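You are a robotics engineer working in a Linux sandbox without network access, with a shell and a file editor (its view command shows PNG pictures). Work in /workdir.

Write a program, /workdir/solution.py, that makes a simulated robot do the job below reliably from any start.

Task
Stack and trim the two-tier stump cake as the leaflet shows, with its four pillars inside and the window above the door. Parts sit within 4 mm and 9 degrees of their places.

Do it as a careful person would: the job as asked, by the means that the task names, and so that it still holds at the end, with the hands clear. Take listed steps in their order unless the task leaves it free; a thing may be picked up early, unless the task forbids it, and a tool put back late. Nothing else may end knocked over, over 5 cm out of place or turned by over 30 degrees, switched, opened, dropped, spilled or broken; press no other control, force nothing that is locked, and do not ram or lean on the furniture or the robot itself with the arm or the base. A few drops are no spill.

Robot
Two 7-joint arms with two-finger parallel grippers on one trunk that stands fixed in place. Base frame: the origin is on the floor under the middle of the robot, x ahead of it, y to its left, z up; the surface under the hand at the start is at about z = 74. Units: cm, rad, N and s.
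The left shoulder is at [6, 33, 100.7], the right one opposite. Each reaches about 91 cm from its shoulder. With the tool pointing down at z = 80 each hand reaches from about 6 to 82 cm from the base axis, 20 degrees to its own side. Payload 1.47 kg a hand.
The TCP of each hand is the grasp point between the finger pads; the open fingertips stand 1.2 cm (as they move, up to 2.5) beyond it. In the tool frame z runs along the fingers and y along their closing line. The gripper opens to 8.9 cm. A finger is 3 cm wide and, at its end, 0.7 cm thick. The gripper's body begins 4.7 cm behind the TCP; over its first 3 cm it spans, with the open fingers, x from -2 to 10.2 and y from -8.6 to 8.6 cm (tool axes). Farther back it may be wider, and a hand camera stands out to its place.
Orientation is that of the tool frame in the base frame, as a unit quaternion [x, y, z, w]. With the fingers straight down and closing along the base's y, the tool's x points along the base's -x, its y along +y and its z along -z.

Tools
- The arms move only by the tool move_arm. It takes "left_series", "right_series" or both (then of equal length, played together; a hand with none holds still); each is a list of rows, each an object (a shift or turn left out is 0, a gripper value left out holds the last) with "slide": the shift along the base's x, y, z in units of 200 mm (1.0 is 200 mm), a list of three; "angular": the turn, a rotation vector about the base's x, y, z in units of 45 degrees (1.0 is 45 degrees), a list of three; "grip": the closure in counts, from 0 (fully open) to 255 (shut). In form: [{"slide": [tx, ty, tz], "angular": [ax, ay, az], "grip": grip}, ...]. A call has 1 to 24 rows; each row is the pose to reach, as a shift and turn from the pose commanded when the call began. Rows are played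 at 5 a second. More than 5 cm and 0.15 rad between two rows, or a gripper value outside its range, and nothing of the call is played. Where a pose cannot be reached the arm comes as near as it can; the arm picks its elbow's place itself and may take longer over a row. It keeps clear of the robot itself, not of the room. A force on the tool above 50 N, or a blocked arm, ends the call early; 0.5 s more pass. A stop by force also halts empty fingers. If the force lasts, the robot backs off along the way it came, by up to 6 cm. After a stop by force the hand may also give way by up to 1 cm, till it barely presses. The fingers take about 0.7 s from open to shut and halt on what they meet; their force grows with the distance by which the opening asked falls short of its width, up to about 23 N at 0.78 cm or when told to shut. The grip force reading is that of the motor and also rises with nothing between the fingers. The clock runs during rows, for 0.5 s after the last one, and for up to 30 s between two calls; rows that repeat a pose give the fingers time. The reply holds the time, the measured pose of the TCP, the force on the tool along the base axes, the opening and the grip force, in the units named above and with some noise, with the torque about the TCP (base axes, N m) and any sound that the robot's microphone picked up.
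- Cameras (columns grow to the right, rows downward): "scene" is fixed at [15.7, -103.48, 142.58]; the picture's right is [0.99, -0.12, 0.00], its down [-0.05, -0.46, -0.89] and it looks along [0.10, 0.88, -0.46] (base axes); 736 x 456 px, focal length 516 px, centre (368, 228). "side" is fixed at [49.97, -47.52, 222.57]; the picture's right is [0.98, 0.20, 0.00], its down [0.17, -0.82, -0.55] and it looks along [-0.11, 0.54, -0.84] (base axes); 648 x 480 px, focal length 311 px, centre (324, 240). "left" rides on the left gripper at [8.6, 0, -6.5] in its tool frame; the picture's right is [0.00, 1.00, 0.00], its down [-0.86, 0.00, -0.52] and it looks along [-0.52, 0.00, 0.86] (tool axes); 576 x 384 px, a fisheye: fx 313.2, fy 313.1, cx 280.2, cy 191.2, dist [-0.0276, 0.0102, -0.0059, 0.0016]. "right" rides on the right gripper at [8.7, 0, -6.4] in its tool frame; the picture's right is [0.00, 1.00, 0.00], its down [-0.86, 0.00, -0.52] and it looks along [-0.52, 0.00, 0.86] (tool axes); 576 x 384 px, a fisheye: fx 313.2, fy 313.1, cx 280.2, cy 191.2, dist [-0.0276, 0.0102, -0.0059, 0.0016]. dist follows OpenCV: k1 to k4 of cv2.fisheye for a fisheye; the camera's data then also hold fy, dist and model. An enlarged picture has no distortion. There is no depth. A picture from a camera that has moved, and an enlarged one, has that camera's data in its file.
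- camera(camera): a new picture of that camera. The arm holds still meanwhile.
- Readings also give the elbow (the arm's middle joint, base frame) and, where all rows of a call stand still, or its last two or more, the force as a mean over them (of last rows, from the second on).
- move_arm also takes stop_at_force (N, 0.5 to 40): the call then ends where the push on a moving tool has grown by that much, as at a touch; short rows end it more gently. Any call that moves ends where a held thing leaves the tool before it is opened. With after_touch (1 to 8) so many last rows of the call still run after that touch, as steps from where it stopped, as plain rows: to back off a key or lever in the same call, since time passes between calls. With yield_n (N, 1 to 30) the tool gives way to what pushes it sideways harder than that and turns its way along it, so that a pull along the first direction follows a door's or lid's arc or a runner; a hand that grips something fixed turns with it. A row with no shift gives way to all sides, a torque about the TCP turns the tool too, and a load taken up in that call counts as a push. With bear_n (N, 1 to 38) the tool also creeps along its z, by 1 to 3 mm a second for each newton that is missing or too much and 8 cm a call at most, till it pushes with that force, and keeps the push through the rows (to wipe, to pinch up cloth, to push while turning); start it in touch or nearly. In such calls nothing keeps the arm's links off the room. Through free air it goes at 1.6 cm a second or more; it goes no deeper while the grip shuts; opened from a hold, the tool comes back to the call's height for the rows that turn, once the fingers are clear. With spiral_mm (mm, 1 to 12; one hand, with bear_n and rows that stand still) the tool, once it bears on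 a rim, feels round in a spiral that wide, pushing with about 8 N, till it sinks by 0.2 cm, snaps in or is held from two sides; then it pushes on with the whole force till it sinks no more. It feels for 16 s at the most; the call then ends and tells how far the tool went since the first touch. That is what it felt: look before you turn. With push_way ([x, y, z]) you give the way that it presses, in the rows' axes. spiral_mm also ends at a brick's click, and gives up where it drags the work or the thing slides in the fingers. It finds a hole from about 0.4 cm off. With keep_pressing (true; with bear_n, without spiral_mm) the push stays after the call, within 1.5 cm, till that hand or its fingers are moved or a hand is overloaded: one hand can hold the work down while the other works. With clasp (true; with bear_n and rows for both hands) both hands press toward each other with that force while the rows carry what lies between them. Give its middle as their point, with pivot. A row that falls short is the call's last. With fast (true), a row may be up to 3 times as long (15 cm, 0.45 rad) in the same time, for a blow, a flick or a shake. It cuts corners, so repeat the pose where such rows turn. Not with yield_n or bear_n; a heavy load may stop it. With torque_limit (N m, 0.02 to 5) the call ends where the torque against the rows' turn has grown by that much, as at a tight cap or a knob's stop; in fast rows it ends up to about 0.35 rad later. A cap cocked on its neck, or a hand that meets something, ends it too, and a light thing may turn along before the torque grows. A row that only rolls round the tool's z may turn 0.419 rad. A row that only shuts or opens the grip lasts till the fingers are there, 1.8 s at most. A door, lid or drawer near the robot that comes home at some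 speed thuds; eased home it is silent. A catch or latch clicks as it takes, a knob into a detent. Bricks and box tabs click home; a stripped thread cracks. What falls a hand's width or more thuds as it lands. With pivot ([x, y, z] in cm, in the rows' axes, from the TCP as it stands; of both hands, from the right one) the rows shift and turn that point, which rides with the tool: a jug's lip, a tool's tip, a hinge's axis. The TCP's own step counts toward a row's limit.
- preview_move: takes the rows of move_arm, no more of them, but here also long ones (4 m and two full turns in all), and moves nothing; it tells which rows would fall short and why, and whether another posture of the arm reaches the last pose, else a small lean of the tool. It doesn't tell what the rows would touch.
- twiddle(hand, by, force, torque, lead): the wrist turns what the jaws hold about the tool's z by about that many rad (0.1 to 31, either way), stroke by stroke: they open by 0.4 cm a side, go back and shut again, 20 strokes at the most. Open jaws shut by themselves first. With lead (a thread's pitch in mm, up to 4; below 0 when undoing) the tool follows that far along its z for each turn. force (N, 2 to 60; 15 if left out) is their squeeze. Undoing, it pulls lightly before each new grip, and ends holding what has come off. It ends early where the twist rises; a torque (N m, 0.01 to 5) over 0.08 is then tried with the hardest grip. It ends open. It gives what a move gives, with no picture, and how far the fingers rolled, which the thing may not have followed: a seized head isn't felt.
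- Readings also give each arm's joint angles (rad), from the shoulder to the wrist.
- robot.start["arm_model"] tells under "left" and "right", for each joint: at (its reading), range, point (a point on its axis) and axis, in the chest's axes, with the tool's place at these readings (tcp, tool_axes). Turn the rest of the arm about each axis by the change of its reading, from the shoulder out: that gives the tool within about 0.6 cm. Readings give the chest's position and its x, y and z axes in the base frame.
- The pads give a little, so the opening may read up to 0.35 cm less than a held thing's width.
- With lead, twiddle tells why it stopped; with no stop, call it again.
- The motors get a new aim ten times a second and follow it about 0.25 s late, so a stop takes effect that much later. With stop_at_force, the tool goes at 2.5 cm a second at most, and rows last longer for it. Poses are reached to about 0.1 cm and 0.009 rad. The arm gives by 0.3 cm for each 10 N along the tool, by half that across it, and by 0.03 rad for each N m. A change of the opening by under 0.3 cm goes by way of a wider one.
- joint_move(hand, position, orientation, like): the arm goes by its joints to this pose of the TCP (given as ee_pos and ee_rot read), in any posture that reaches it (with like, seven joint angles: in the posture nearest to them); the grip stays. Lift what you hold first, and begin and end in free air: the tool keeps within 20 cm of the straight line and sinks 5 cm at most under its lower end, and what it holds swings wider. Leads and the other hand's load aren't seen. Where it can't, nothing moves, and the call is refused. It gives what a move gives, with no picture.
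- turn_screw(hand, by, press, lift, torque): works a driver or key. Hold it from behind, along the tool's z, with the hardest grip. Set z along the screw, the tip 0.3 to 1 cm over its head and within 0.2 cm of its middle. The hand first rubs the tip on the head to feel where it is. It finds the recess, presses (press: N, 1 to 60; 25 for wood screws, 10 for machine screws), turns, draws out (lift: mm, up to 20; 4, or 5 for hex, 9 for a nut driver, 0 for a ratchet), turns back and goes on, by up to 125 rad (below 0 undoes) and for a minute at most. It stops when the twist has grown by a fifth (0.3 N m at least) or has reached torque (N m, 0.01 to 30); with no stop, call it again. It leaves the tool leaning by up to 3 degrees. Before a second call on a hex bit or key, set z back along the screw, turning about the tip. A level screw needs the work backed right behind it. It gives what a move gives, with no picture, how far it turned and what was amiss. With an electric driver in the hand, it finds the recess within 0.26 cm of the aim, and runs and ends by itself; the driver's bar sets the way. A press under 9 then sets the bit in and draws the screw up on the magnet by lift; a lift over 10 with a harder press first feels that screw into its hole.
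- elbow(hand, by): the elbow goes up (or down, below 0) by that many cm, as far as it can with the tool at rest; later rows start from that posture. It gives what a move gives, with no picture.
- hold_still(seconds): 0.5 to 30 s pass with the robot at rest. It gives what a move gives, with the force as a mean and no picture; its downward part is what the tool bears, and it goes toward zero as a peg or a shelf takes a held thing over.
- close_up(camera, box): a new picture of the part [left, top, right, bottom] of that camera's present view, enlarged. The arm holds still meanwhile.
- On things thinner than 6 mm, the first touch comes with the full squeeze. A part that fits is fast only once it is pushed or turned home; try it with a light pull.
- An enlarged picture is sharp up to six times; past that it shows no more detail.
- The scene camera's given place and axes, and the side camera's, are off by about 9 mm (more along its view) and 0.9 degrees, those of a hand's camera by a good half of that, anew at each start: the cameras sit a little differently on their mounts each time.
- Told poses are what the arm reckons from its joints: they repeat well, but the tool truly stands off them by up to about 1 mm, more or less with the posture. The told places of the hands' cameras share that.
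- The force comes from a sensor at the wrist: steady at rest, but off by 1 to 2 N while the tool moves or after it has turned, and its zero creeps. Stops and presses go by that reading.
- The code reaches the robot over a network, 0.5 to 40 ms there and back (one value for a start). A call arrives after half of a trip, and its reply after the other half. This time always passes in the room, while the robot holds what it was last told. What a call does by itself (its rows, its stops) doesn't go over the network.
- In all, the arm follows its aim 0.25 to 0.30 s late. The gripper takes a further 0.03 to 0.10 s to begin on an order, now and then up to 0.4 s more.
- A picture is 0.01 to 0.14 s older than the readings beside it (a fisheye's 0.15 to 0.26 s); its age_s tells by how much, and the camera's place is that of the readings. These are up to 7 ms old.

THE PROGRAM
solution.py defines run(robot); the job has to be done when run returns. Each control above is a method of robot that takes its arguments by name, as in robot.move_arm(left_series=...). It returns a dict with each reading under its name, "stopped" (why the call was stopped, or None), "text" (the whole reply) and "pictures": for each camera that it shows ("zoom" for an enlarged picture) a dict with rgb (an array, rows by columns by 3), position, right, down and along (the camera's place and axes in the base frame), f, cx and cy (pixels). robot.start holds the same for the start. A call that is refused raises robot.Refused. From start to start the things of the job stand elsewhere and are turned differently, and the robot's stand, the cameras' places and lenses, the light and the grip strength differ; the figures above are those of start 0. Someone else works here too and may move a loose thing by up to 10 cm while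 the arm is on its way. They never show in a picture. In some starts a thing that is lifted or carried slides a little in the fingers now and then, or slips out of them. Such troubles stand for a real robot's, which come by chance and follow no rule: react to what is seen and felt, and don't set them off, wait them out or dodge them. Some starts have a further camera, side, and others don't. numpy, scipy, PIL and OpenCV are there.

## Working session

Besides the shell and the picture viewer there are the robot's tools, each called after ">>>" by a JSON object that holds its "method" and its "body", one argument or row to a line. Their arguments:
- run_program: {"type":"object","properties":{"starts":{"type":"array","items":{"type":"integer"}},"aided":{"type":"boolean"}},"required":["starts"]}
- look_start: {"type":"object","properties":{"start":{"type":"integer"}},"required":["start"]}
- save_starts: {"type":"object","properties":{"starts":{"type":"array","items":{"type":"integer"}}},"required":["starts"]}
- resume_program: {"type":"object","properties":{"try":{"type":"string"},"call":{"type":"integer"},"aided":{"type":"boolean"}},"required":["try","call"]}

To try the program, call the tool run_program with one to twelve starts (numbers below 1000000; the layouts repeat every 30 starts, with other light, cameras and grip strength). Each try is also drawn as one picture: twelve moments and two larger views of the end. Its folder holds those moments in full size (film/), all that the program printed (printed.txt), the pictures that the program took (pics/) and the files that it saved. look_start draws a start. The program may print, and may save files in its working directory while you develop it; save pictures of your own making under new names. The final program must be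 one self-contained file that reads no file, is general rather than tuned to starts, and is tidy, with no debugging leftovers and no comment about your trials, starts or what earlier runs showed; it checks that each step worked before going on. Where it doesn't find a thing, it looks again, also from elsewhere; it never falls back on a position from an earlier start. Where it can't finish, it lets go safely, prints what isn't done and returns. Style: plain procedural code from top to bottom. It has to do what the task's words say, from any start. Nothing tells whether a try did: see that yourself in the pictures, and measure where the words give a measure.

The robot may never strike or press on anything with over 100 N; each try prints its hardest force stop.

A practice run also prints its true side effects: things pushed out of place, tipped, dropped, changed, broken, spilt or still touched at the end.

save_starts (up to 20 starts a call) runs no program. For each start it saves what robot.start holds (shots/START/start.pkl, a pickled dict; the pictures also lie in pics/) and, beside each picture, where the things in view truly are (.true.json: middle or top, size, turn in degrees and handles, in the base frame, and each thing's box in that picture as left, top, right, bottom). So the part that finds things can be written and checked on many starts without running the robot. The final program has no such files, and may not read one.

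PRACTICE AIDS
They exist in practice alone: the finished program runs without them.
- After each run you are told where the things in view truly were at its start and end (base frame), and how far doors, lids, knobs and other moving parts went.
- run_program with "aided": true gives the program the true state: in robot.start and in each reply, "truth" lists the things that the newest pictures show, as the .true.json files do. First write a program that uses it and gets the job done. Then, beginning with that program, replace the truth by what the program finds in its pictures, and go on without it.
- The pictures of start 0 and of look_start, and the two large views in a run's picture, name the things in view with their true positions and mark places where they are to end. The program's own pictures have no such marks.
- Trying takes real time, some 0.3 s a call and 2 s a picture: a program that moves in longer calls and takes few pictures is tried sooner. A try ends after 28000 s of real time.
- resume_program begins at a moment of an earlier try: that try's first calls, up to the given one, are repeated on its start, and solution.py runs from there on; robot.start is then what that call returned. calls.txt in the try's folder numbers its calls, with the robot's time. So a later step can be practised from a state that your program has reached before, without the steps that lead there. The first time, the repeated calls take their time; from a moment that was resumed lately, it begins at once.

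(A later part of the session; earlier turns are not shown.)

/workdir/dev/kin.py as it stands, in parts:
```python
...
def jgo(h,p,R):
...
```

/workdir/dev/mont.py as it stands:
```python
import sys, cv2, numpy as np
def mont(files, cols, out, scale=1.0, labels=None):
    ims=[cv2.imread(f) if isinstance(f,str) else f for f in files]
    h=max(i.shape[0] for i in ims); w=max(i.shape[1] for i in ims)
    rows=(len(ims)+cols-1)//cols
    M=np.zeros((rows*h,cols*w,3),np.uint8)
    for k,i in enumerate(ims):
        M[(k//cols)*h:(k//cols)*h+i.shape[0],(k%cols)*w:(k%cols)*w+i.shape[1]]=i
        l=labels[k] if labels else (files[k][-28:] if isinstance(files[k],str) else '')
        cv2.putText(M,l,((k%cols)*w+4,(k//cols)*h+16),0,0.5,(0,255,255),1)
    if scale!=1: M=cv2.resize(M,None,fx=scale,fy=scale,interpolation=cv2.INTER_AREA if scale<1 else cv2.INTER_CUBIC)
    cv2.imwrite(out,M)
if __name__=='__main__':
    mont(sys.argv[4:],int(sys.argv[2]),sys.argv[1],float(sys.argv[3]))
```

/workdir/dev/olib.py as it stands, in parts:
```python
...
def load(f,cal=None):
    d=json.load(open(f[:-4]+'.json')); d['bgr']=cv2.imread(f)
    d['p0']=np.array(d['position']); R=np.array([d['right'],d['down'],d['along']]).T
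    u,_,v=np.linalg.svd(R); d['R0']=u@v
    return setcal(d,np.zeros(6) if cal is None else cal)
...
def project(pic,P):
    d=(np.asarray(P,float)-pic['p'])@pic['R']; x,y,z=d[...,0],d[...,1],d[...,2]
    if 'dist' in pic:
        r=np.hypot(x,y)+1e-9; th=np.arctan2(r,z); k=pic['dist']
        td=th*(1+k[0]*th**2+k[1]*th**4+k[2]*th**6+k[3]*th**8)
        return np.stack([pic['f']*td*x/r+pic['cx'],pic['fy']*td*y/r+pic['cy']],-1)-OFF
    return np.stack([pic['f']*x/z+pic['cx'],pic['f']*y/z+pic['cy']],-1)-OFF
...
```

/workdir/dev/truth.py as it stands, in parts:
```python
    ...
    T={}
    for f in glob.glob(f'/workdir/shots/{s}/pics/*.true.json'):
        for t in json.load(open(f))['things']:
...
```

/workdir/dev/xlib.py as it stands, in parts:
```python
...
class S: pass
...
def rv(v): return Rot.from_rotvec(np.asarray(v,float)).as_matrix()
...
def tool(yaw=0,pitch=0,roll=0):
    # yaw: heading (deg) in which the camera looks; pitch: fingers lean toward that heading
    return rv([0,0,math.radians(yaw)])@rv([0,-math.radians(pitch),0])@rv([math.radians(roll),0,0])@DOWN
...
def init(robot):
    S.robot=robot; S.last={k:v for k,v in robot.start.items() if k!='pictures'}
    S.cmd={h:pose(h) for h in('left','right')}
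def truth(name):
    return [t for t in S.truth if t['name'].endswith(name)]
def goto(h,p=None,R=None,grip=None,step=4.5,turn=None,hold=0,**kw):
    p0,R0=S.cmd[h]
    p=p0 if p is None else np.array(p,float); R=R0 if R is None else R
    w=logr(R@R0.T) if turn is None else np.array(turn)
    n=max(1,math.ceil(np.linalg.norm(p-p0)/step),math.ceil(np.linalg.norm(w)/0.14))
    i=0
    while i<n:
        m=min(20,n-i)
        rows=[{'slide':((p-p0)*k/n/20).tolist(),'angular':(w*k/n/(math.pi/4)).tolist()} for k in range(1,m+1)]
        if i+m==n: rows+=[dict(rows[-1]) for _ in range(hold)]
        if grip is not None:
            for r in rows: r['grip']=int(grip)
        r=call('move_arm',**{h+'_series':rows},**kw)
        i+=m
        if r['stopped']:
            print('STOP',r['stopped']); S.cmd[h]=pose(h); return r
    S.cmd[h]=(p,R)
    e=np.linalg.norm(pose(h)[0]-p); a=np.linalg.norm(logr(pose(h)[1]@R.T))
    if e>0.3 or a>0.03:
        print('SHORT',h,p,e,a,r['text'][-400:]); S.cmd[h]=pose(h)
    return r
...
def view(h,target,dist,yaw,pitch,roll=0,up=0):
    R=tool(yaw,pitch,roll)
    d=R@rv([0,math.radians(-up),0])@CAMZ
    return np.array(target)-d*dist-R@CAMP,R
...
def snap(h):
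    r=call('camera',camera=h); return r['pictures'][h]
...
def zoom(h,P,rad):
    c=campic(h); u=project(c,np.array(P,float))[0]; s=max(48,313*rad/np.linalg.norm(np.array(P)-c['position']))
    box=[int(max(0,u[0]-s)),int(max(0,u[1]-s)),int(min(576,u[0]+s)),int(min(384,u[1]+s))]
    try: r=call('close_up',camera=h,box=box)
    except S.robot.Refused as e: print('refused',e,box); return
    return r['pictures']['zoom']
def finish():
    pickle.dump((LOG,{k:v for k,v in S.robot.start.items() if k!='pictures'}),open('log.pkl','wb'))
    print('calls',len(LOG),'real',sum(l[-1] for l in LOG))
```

View /tmp/m1.png

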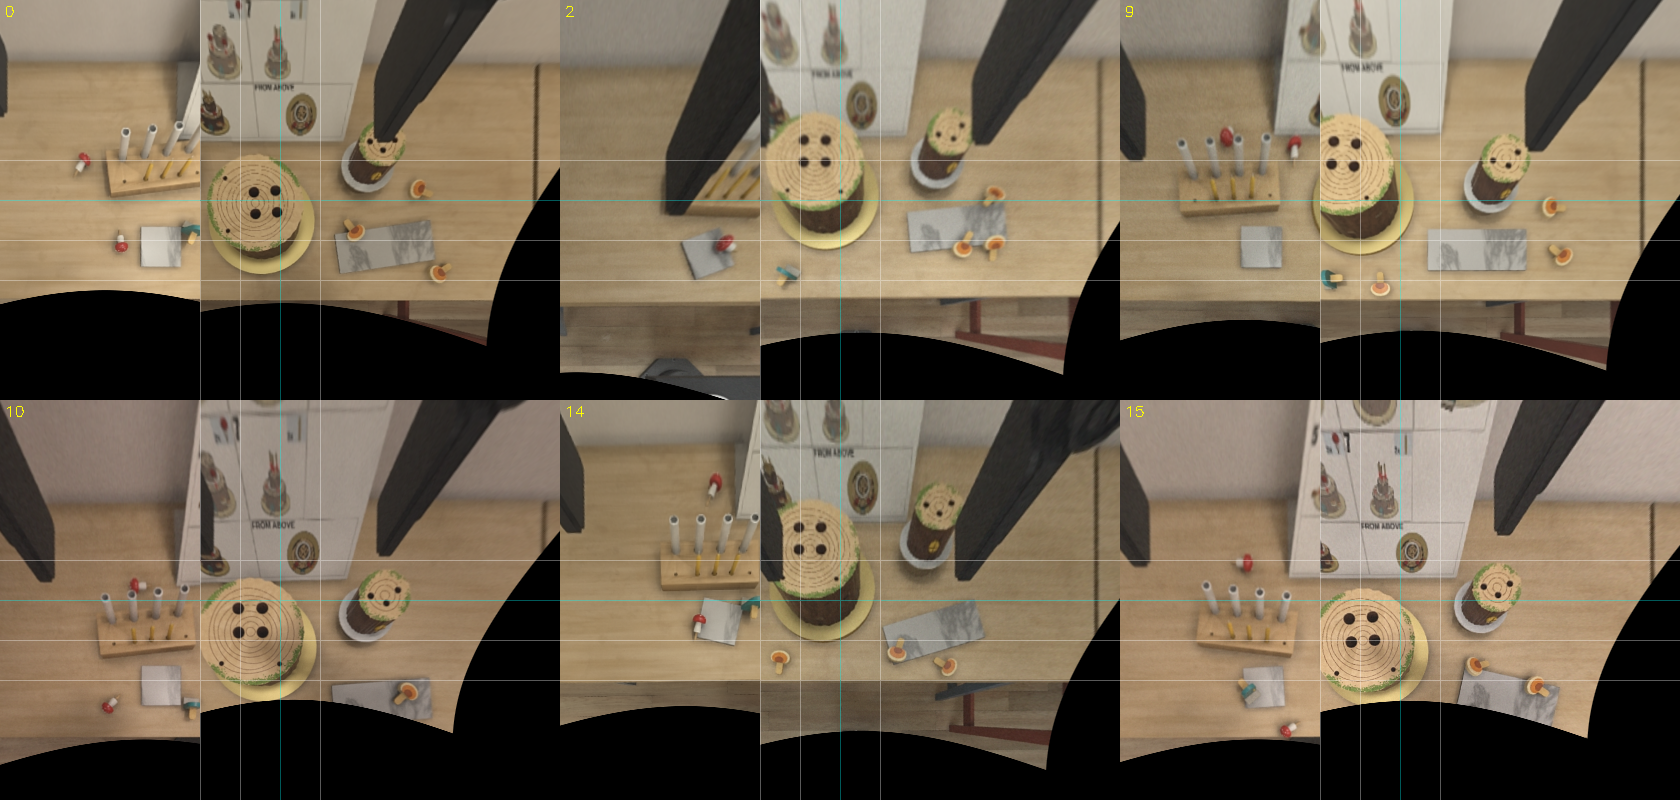

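```bash
cd /workdir; cat > dev/x4.py <<'E'
def rep(tag,h):
    print(tag,S.last[h+'_ee_pos'],'F',S.last[h+'_wrist_force'],'o',S.last[h+'_opening'],bool(S.last['stopped']))
_call=call
def call(name,**kw):
    r=_call(name,**kw); S.text=r['text']
    if 'truth' in r: S.truth=r['truth']
    return r
def run(robot):
    init(robot); S.truth=robot.start['truth']
    try:
        C=np.array(truth('large stump tier')[0]['centre']); top=C+[0,0,5.1]; Rz=rv([0,0,math.radians(-92)])
        T=np.array(truth('small stump tier')[0]['centre'])
        jgo('left',[35,50,108],tool(0))
        F=np.array([38.4,-51.8,74.7])
        for yaw,pitch,dist,up in [(0,-25,18,5),(-40,25,22,22),(-100,30,22,25),(-150,15,20,15),(150,5,20,15),(70,10,20,15)]:
            p,R=view('right',F,dist,yaw,pitch,0,up)
            goto('right',S.cmd['right'][0]*[1,1,0]+[0,0,98])
            if jgo('right',[p[0],p[1],98],R):
                goto('right',p,hold=3); zoom('right',F,3.6); rep('f','right')
        goto('right',S.cmd['right'][0]*[1,1,0]+[0,0,98])
        h='right'; R=tool(-40); u=R[:,0]
        jgo(h,T*[1,1,0]+u*5+[0,0,98],R)
        goto(h,T*[1,1,0]+u*4.5+[0,0,82.3])
        goto(h,T*[1,1,0]+u*2.4+[0,0,82.3],step=.3,stop_at_force=3,hold=2)
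        goto(h,grip=255,hold=4); rep('shut',h)
        goto(h,S.cmd[h][0]+[0,0,3],hold=3); snap(h); zoom(h,S.cmd[h][0]-u*2.4,7); print(truth('small stump tier'))
        goto(h,S.cmd[h][0]*[1,1,0]+[0,0,112]); goto(h,[42,-15,114],hold=3); snap(h); print(truth('small stump tier'))
        g=S.cmd[h][0]-u*2.4+[0,0,-4.5]
        for yaw,pitch in[(-80,75),(-100,88)]:
            p,R=view('left',g,28,yaw,pitch,0,5); 
            if jgo('left',p,R): zoom('left',g,7); print(truth('small stump tier'))
        jgo('left',[35,40,108],tool(-30))
        h='left'; goto(h,grip=255,hold=3)
        jgo(h,C+[0,13,20],tool(-90,20)); goto(h,C+[0,12.5,4],hold=3); snap(h)
        for d in np.arange(11.4,9.6,-.15):
            goto(h,C+[0,d,4],hold=2); rep('push',h)
            if abs(S.last['left_wrist_force'][1])>1.5: snap(h); print(truth('large stump tier')[0]['centre'])
    finally: finish()
E
sed -i "s/print('SHORT',h,p,e,a,r\['text'\]\[-400:\])/print('SHORT',h,p,round(e,2),round(a,2))/; s/print('STOP',r\['stopped'\])/print('STOP',r['stopped'][:60])/" dev/xlib.py
sed -i "s/    print(h,np.round(p,1),np.round(best\[1\],2).*$//" dev/kin.py
cat dev/xlib.py dev/kin.py dev/x4.py > solution.py
```

```text
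(no output)
```

>>> {"method": "run_program", "body": {
  "starts": [1],
  "aided": true
}}

```text
start 1: the program ran to its end; ended at 107 s after 83 calls; force stops 1, the hardest at 50 N; side effects: stump base is still touched; stump tier is still touched; picture: runs/007_start1/film.png
truly, at the start (base frame, cm): large stump tier middle [46.5, -5.0, 79.1], turned -92.0 degrees; cake pillar middle [59.3, 31.3, 79.1], turned -88.0 degrees; cake pillar middle [59.5, 26.1, 79.1], turned -88.0 degrees; cake pillar middle [59.6, 20.9, 79.1], turned -88.0 degrees; cake pillar middle [59.7, 15.7, 79.1], turned -88.0 degrees; small stump tier middle [50.9, -36.1, 80.6], turned -88.0 degrees; beeswax candle middle [53.9, 26.3, 78.2], turned -88.0 degrees; beeswax candle middle [54.0, 22.3, 78.2], turned -88.0 degrees; beeswax candle middle [54.1, 18.3, 78.2], turned -88.0 degrees; marzipan toadstool middle [30.6, 14.4, 75.0], turned -157.0 degrees; marzipan toadstool middle [45.9, 37.7, 75.0], turned 122.0 degrees; marzipan shelf fungus middle [35.5, -32.6, 75.5], turned 176.0 degrees; marzipan shelf fungus middle [27.9, -41.0, 74.7], turned -78.0 degrees; marzipan shelf fungus middle [38.4, -51.8, 74.7], turned -147.0 degrees; marzipan fairy door middle [40.7, 29.1, 76.6], turned -159.0 degrees; marble door board middle [38.2, 20.0, 74.4], turned -90.0 degrees
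truly, at the end (base frame, cm): large stump tier middle [46.5, -6.7, 79.1], turned -92.0 degrees; cake pillar middle [59.3, 31.3, 79.1], turned -88.0 degrees; cake pillar middle [59.5, 26.1, 79.1], turned -88.0 degrees; cake pillar middle [59.6, 20.9, 79.1], turned -88.0 degrees; cake pillar middle [59.7, 15.7, 79.1], turned -88.0 degrees; small stump tier middle [43.9, -16.6, 112.1], turned -88.0 degrees; marzipan toadstool middle [30.6, 14.4, 75.0], turned -157.0 degrees; marzipan toadstool middle [45.9, 37.7, 75.0], turned 122.0 degrees; marzipan shelf fungus middle [35.5, -32.6, 75.5], turned 176.0 degrees; marzipan shelf fungus middle [27.9, -41.0, 74.7], turned -78.0 degrees; marzipan shelf fungus middle [38.4, -51.8, 74.7], turned -147.0 degrees; marzipan fairy door middle [40.7, 29.1, 76.6], turned -159.0 degrees; marble door board middle [38.2, 20.0, 74.4], turned -90.0 degrees; pillar block middle [56.7, 23.4, 75.4], turned -88.0 degrees; stump cake leaflet middle [73.7, -7.4, 87.3], turned -90.0 degrees; marble marzipan board middle [39.1, -32.4, 74.4], turned -91.0 degrees
f [40.05, -51.8, 82.84] F [0.3, -0.3, 0.4] o 8.87 False
SHORT right [ 30.0017254  -44.75301088  77.04276658] 6.1 0.0
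f [29.99, -44.73, 83.14] F [0.7, -0.1, 1.0] o 8.87 False
STOP stopped in row 6 (right hand): the force on the tool passed 
f [40.5, -40.8, 81.29] F [1.2, 0.8, 1.6] o 8.87 False
f [44.88, -48.04, 80.4] F [1.6, 1.7, 1.6] o 8.87 False
f [43.94, -54.99, 81.61] F [2.0, 1.6, 1.7] o 8.87 False
f [35.97, -58.32, 80.98] F [0.7, 1.0, 0.7] o 8.87 False
shut [49.1, -34.54, 82.48] F [-1.7, 0.5, 4.9] o 7.99 False
[{'name': 'small stump tier', 'centre': [50.9, -36.2, 83.4], 'size': [12.0, 12.0, 7.3], 'yaw': -88.0, 'tilt': 0, 'foot_top_z': [79.8, 87.1]}]
[{'name': 'small stump tier', 'centre': [43.9, -16.6, 112.2], 'size': [12.0, 12.0, 7.3], 'yaw': -88.0, 'tilt': 0, 'foot_top_z': [108.5, 115.8]}]
[{'name': 'small stump tier', 'centre': [43.9, -16.6, 112.2], 'size': [12.0, 12.0, 7.3], 'yaw': -88.0, 'tilt': 0, 'foot_top_z': [108.5, 115.8]}]
[{'name': 'small stump tier', 'centre': [43.9, -16.6, 112.1], 'size': [12.0, 12.0, 7.3], 'yaw': -88.0, 'tilt': 0, 'foot_top_z': [108.5, 115.8]}]
push [46.56, 6.53, 83.13] F [-0.6, 2.4, -0.5] o 0.0 False
[46.5, -5.0, 79.1]
push [46.56, 6.52, 83.14] F [-1.9, 5.2, 0.3] o 0.0 False
[46.5, -5.0, 79.1]
SHORT left [46.5  6.1 83.1] 0.42 0.01
push [46.56, 6.51, 83.14] F [-1.9, 6.9, 0.4] o 0.0 False
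[46.5, -5.0, 79.1]
push [46.59, 5.92, 83.1] F [-1.5, 7.0, 1.5] o 0.0 False
[46.5, -5.6, 79.1]
push [46.59, 5.92, 83.1] F [-0.3, 7.7, 0.2] o 0.0 False
[46.5, -5.6, 79.1]
push [46.6, 5.86, 83.09] F [-2.1, 10.7, 1.4] o 0.0 False
[46.5, -5.7, 79.1]
push [46.56, 5.47, 83.07] F [-1.3, 6.5, 0.5] o 0.0 False
[46.5, -6.1, 79.1]
push [46.56, 5.46, 83.07] F [-1.9, 8.2, 1.4] o 0.0 False
[46.5, -6.1, 79.1]
push [46.55, 5.46, 83.08] F [-2.3, 11.3, 2.2] o 0.0 False
[46.5, -6.1, 79.1]
push [46.51, 5.03, 83.07] F [-1.6, 7.1, 0.8] o 0.0 False
[46.5, -6.5, 79.1]
push [46.51, 5.03, 83.07] F [-1.9, 8.3, 0.9] o 0.0 False
[46.5, -6.5, 79.1]
push [46.61, 4.83, 83.02] F [-1.0, 7.6, -0.6] o 0.0 False
[46.5, -6.7, 79.1]
push [46.61, 4.82, 83.02] F [-2.3, 9.7, 1.0] o 0.0 False
[46.5, -6.7, 79.1]
calls 83 real 89.7653386592865
```

```bash
cd /workdir; cat runs/007*/printed.txt | sed "s/'size': [^]]*\], //g; s/'name': //g; s/, 'box': [^]]*\]//g" | cut -c1-200 | head -22; python3 dev/mont.py /tmp/m1.png 3 0.8 runs/007*/pics/*zoom.png
```

```text
f [40.05, -51.8, 82.84] F [0.3, -0.3, 0.4] o 8.87 False
SHORT right [ 30.0017254  -44.75301088  77.04276658] 6.1 0.0
f [29.99, -44.73, 83.14] F [0.7, -0.1, 1.0] o 8.87 False
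STOP stopped in row 6 (right hand): the force on the tool passed 
f [40.5, -40.8, 81.29] F [1.2, 0.8, 1.6] o 8.87 False
f [44.88, -48.04, 80.4] F [1.6, 1.7, 1.6] o 8.87 False
f [43.94, -54.99, 81.61] F [2.0, 1.6, 1.7] o 8.87 False
f [35.97, -58.32, 80.98] F [0.7, 1.0, 0.7] o 8.87 False
shut [49.1, -34.54, 82.48] F [-1.7, 0.5, 4.9] o 7.99 False
[{'small stump tier', 'centre': [50.9, -36.2, 83.4], 'yaw': -88.0, 'tilt': 0, 'foot_top_z': [79.8, 87.1]}]
[{'small stump tier', 'centre': [43.9, -16.6, 112.2], 'yaw': -88.0, 'tilt': 0, 'foot_top_z': [108.5, 115.8]}]
[{'small stump tier', 'centre': [43.9, -16.6, 112.2], 'yaw': -88.0, 'tilt': 0, 'foot_top_z': [108.5, 115.8]}]
[{'small stump tier', 'centre': [43.9, -16.6, 112.1], 'yaw': -88.0, 'tilt': 0, 'foot_top_z': [108.5, 115.8]}]
push [46.56, 6.53, 83.13] F [-0.6, 2.4, -0.5] o 0.0 False
[46.5, -5.0, 79.1]
push [46.56, 6.52, 83.14] F [-1.9, 5.2, 0.3] o 0.0 False
[46.5, -5.0, 79.1]
SHORT left [46.5  6.1 83.1] 0.42 0.01
push [46.56, 6.51, 83.14] F [-1.9, 6.9, 0.4] o 0.0 False
[46.5, -5.0, 79.1]
push [46.59, 5.92, 83.1] F [-1.5, 7.0, 1.5] o 0.0 False
[46.5, -5.6, 79.1]
```

View /tmp/m1.png

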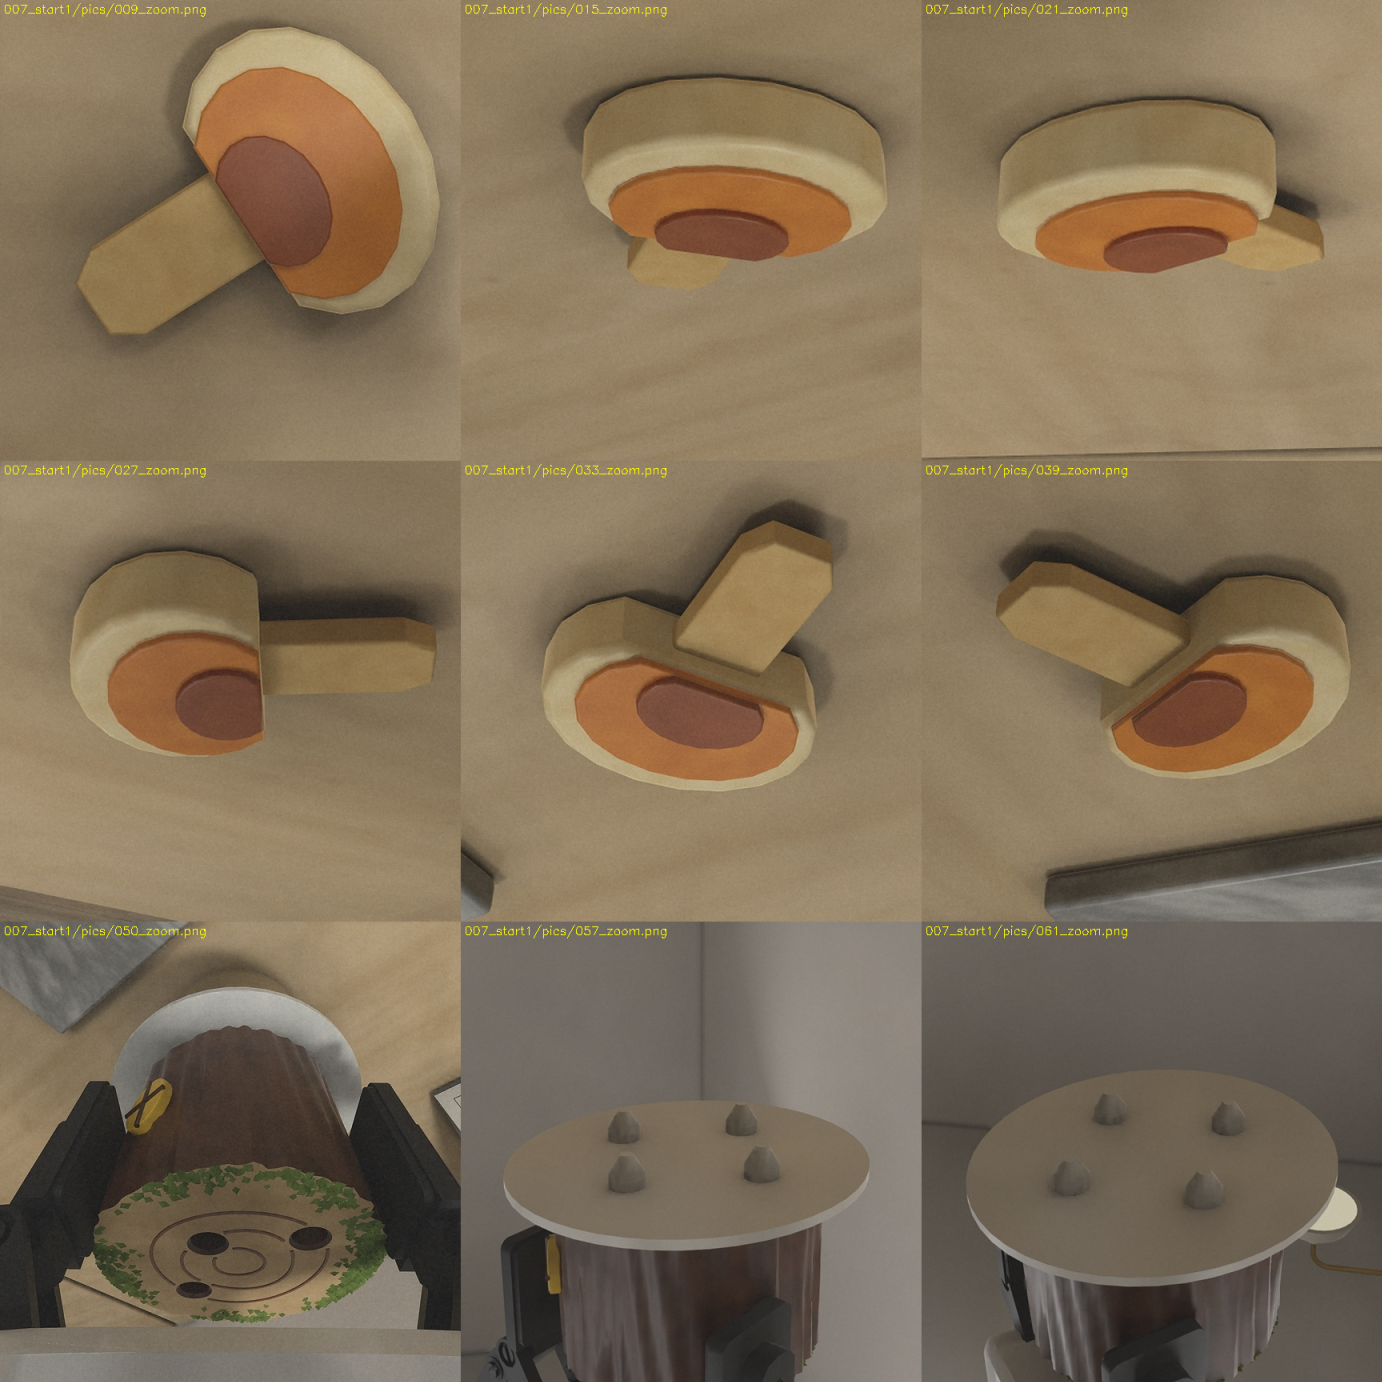

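```bash
cd /workdir/dev; df -h /workdir | tail -1; python3 - <<'E'
from olib import *
def tint(bgr):
    l=np.log(cv2.GaussianBlur(bgr.astype(np.float32),(0,0),0.8)+8); return np.stack([l[...,2]-l[...,1],l[...,1]-l[...,0],l.mean(-1)],-1)
W=900; canvas=np.zeros((W,2*W,3),np.uint8)
refs=[]
for s in range(20):
    for h in('left','right'):
        f=f'../shots/{s}/pics/000_{h}.png'; p=load(f); t=tint(p['bgr'])
        X,Y=np.meshgrid(np.arange(40,62,1.),p['p'][1]+np.arange(-35,35,1.)); P=np.stack([X,Y,0*X+74],-1)
        u=project(p,P).astype(np.float32); v=cv2.remap(t,u[...,0],u[...,1],cv2.INTER_NEAREST).reshape(-1,3); v=v[v[:,2]>3]
        ref=np.median(v,0); refs.append(ref); 
        for th in json.load(open(f[:-4]+'.true.json'))['things']:
            if 'box' not in th: continue
            l,tp,r,b=[max(0,x) for x in th['box']]; tt=(t[tp:b,l:r]-ref).reshape(-1,3); cc=p['bgr'][tp:b,l:r].reshape(-1,3)
            k=np.random.permutation(len(tt))[:250]; tt=tt[k]; cc=cc[k]
            x=((tt[:,0]+1.0)*350).astype(int).clip(0,W-1); y=((1.2-tt[:,1])*450).astype(int).clip(0,W-1); canvas[y,x]=cc
            x=((tt[:,0]+1.0)*350).astype(int).clip(0,W-1)+W; y=((0.7-tt[:,2])*350).astype(int).clip(0,W-1); canvas[y,x]=np.clip(cc*1.0+30,0,255)
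canvas=cv2.dilate(canvas,np.ones((2,2)))
for a in np.arange(-1,1.6,.2):
    x=int((a+1)*350); cv2.putText(canvas,f'{a:.1f}',(x-10,W-5),0,.4,(255,255,255)); canvas[::6,min(x,W-1)]=200; canvas[::6,min(x+W,2*W-1)]=200
for b in np.arange(-.8,1.2,.2):
    y=min(W-1,int((1.2-b)*450)); cv2.putText(canvas,f'{b:.1f}',(0,y),0,.4,(255,255,255)); canvas[y,:W:6]=200
for b in np.arange(-1.8,.7,.3):
    y=min(W-1,int((.7-b)*350)); cv2.putText(canvas,f'{b:.1f}',(W,y),0,.4,(255,255,255)); canvas[y,W::6]=200
cv2.imwrite('/tmp/m1.png',canvas)
print(np.array(refs).T.round(2))
E
```

```text
/dev/vda        252G  1.6G   80G   2% /
[[0.15 0.16 0.15 0.13 0.12 0.12 0.19 0.19 0.17 0.13 0.15 0.15 0.08 0.1  0.17 0.16 0.16 0.13 0.13 0.13 0.21 0.18 0.13 0.13 0.15 0.14 0.18 0.15 0.15 0.12 0.18
  0.17 0.19 0.11 0.14 0.17 0.15 0.17 0.17 0.16]
 [0.26 0.29 0.25 0.25 0.23 0.24 0.27 0.33 0.27 0.25 0.21 0.22 0.22 0.21 0.28 0.22 0.25 0.24 0.25 0.25 0.26 0.26 0.27 0.26 0.27 0.25 0.3  0.28 0.27 0.24 0.26
  0.23 0.31 0.23 0.26 0.27 0.27 0.27 0.29 0.26]
 [5.05 4.86 5.02 4.93 4.85 5.08 4.67 4.97 4.85 4.88 4.88 5.01 5.02 5.18 4.9  5.02 4.88 4.91 4.95 5.09 4.85 4.91 5.18 5.15 4.95 5.03 4.89 4.96 4.97 4.93 4.96
  5.06 4.82 5.04 4.94 4.82 4.66 5.05 4.97 4.95]]
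```

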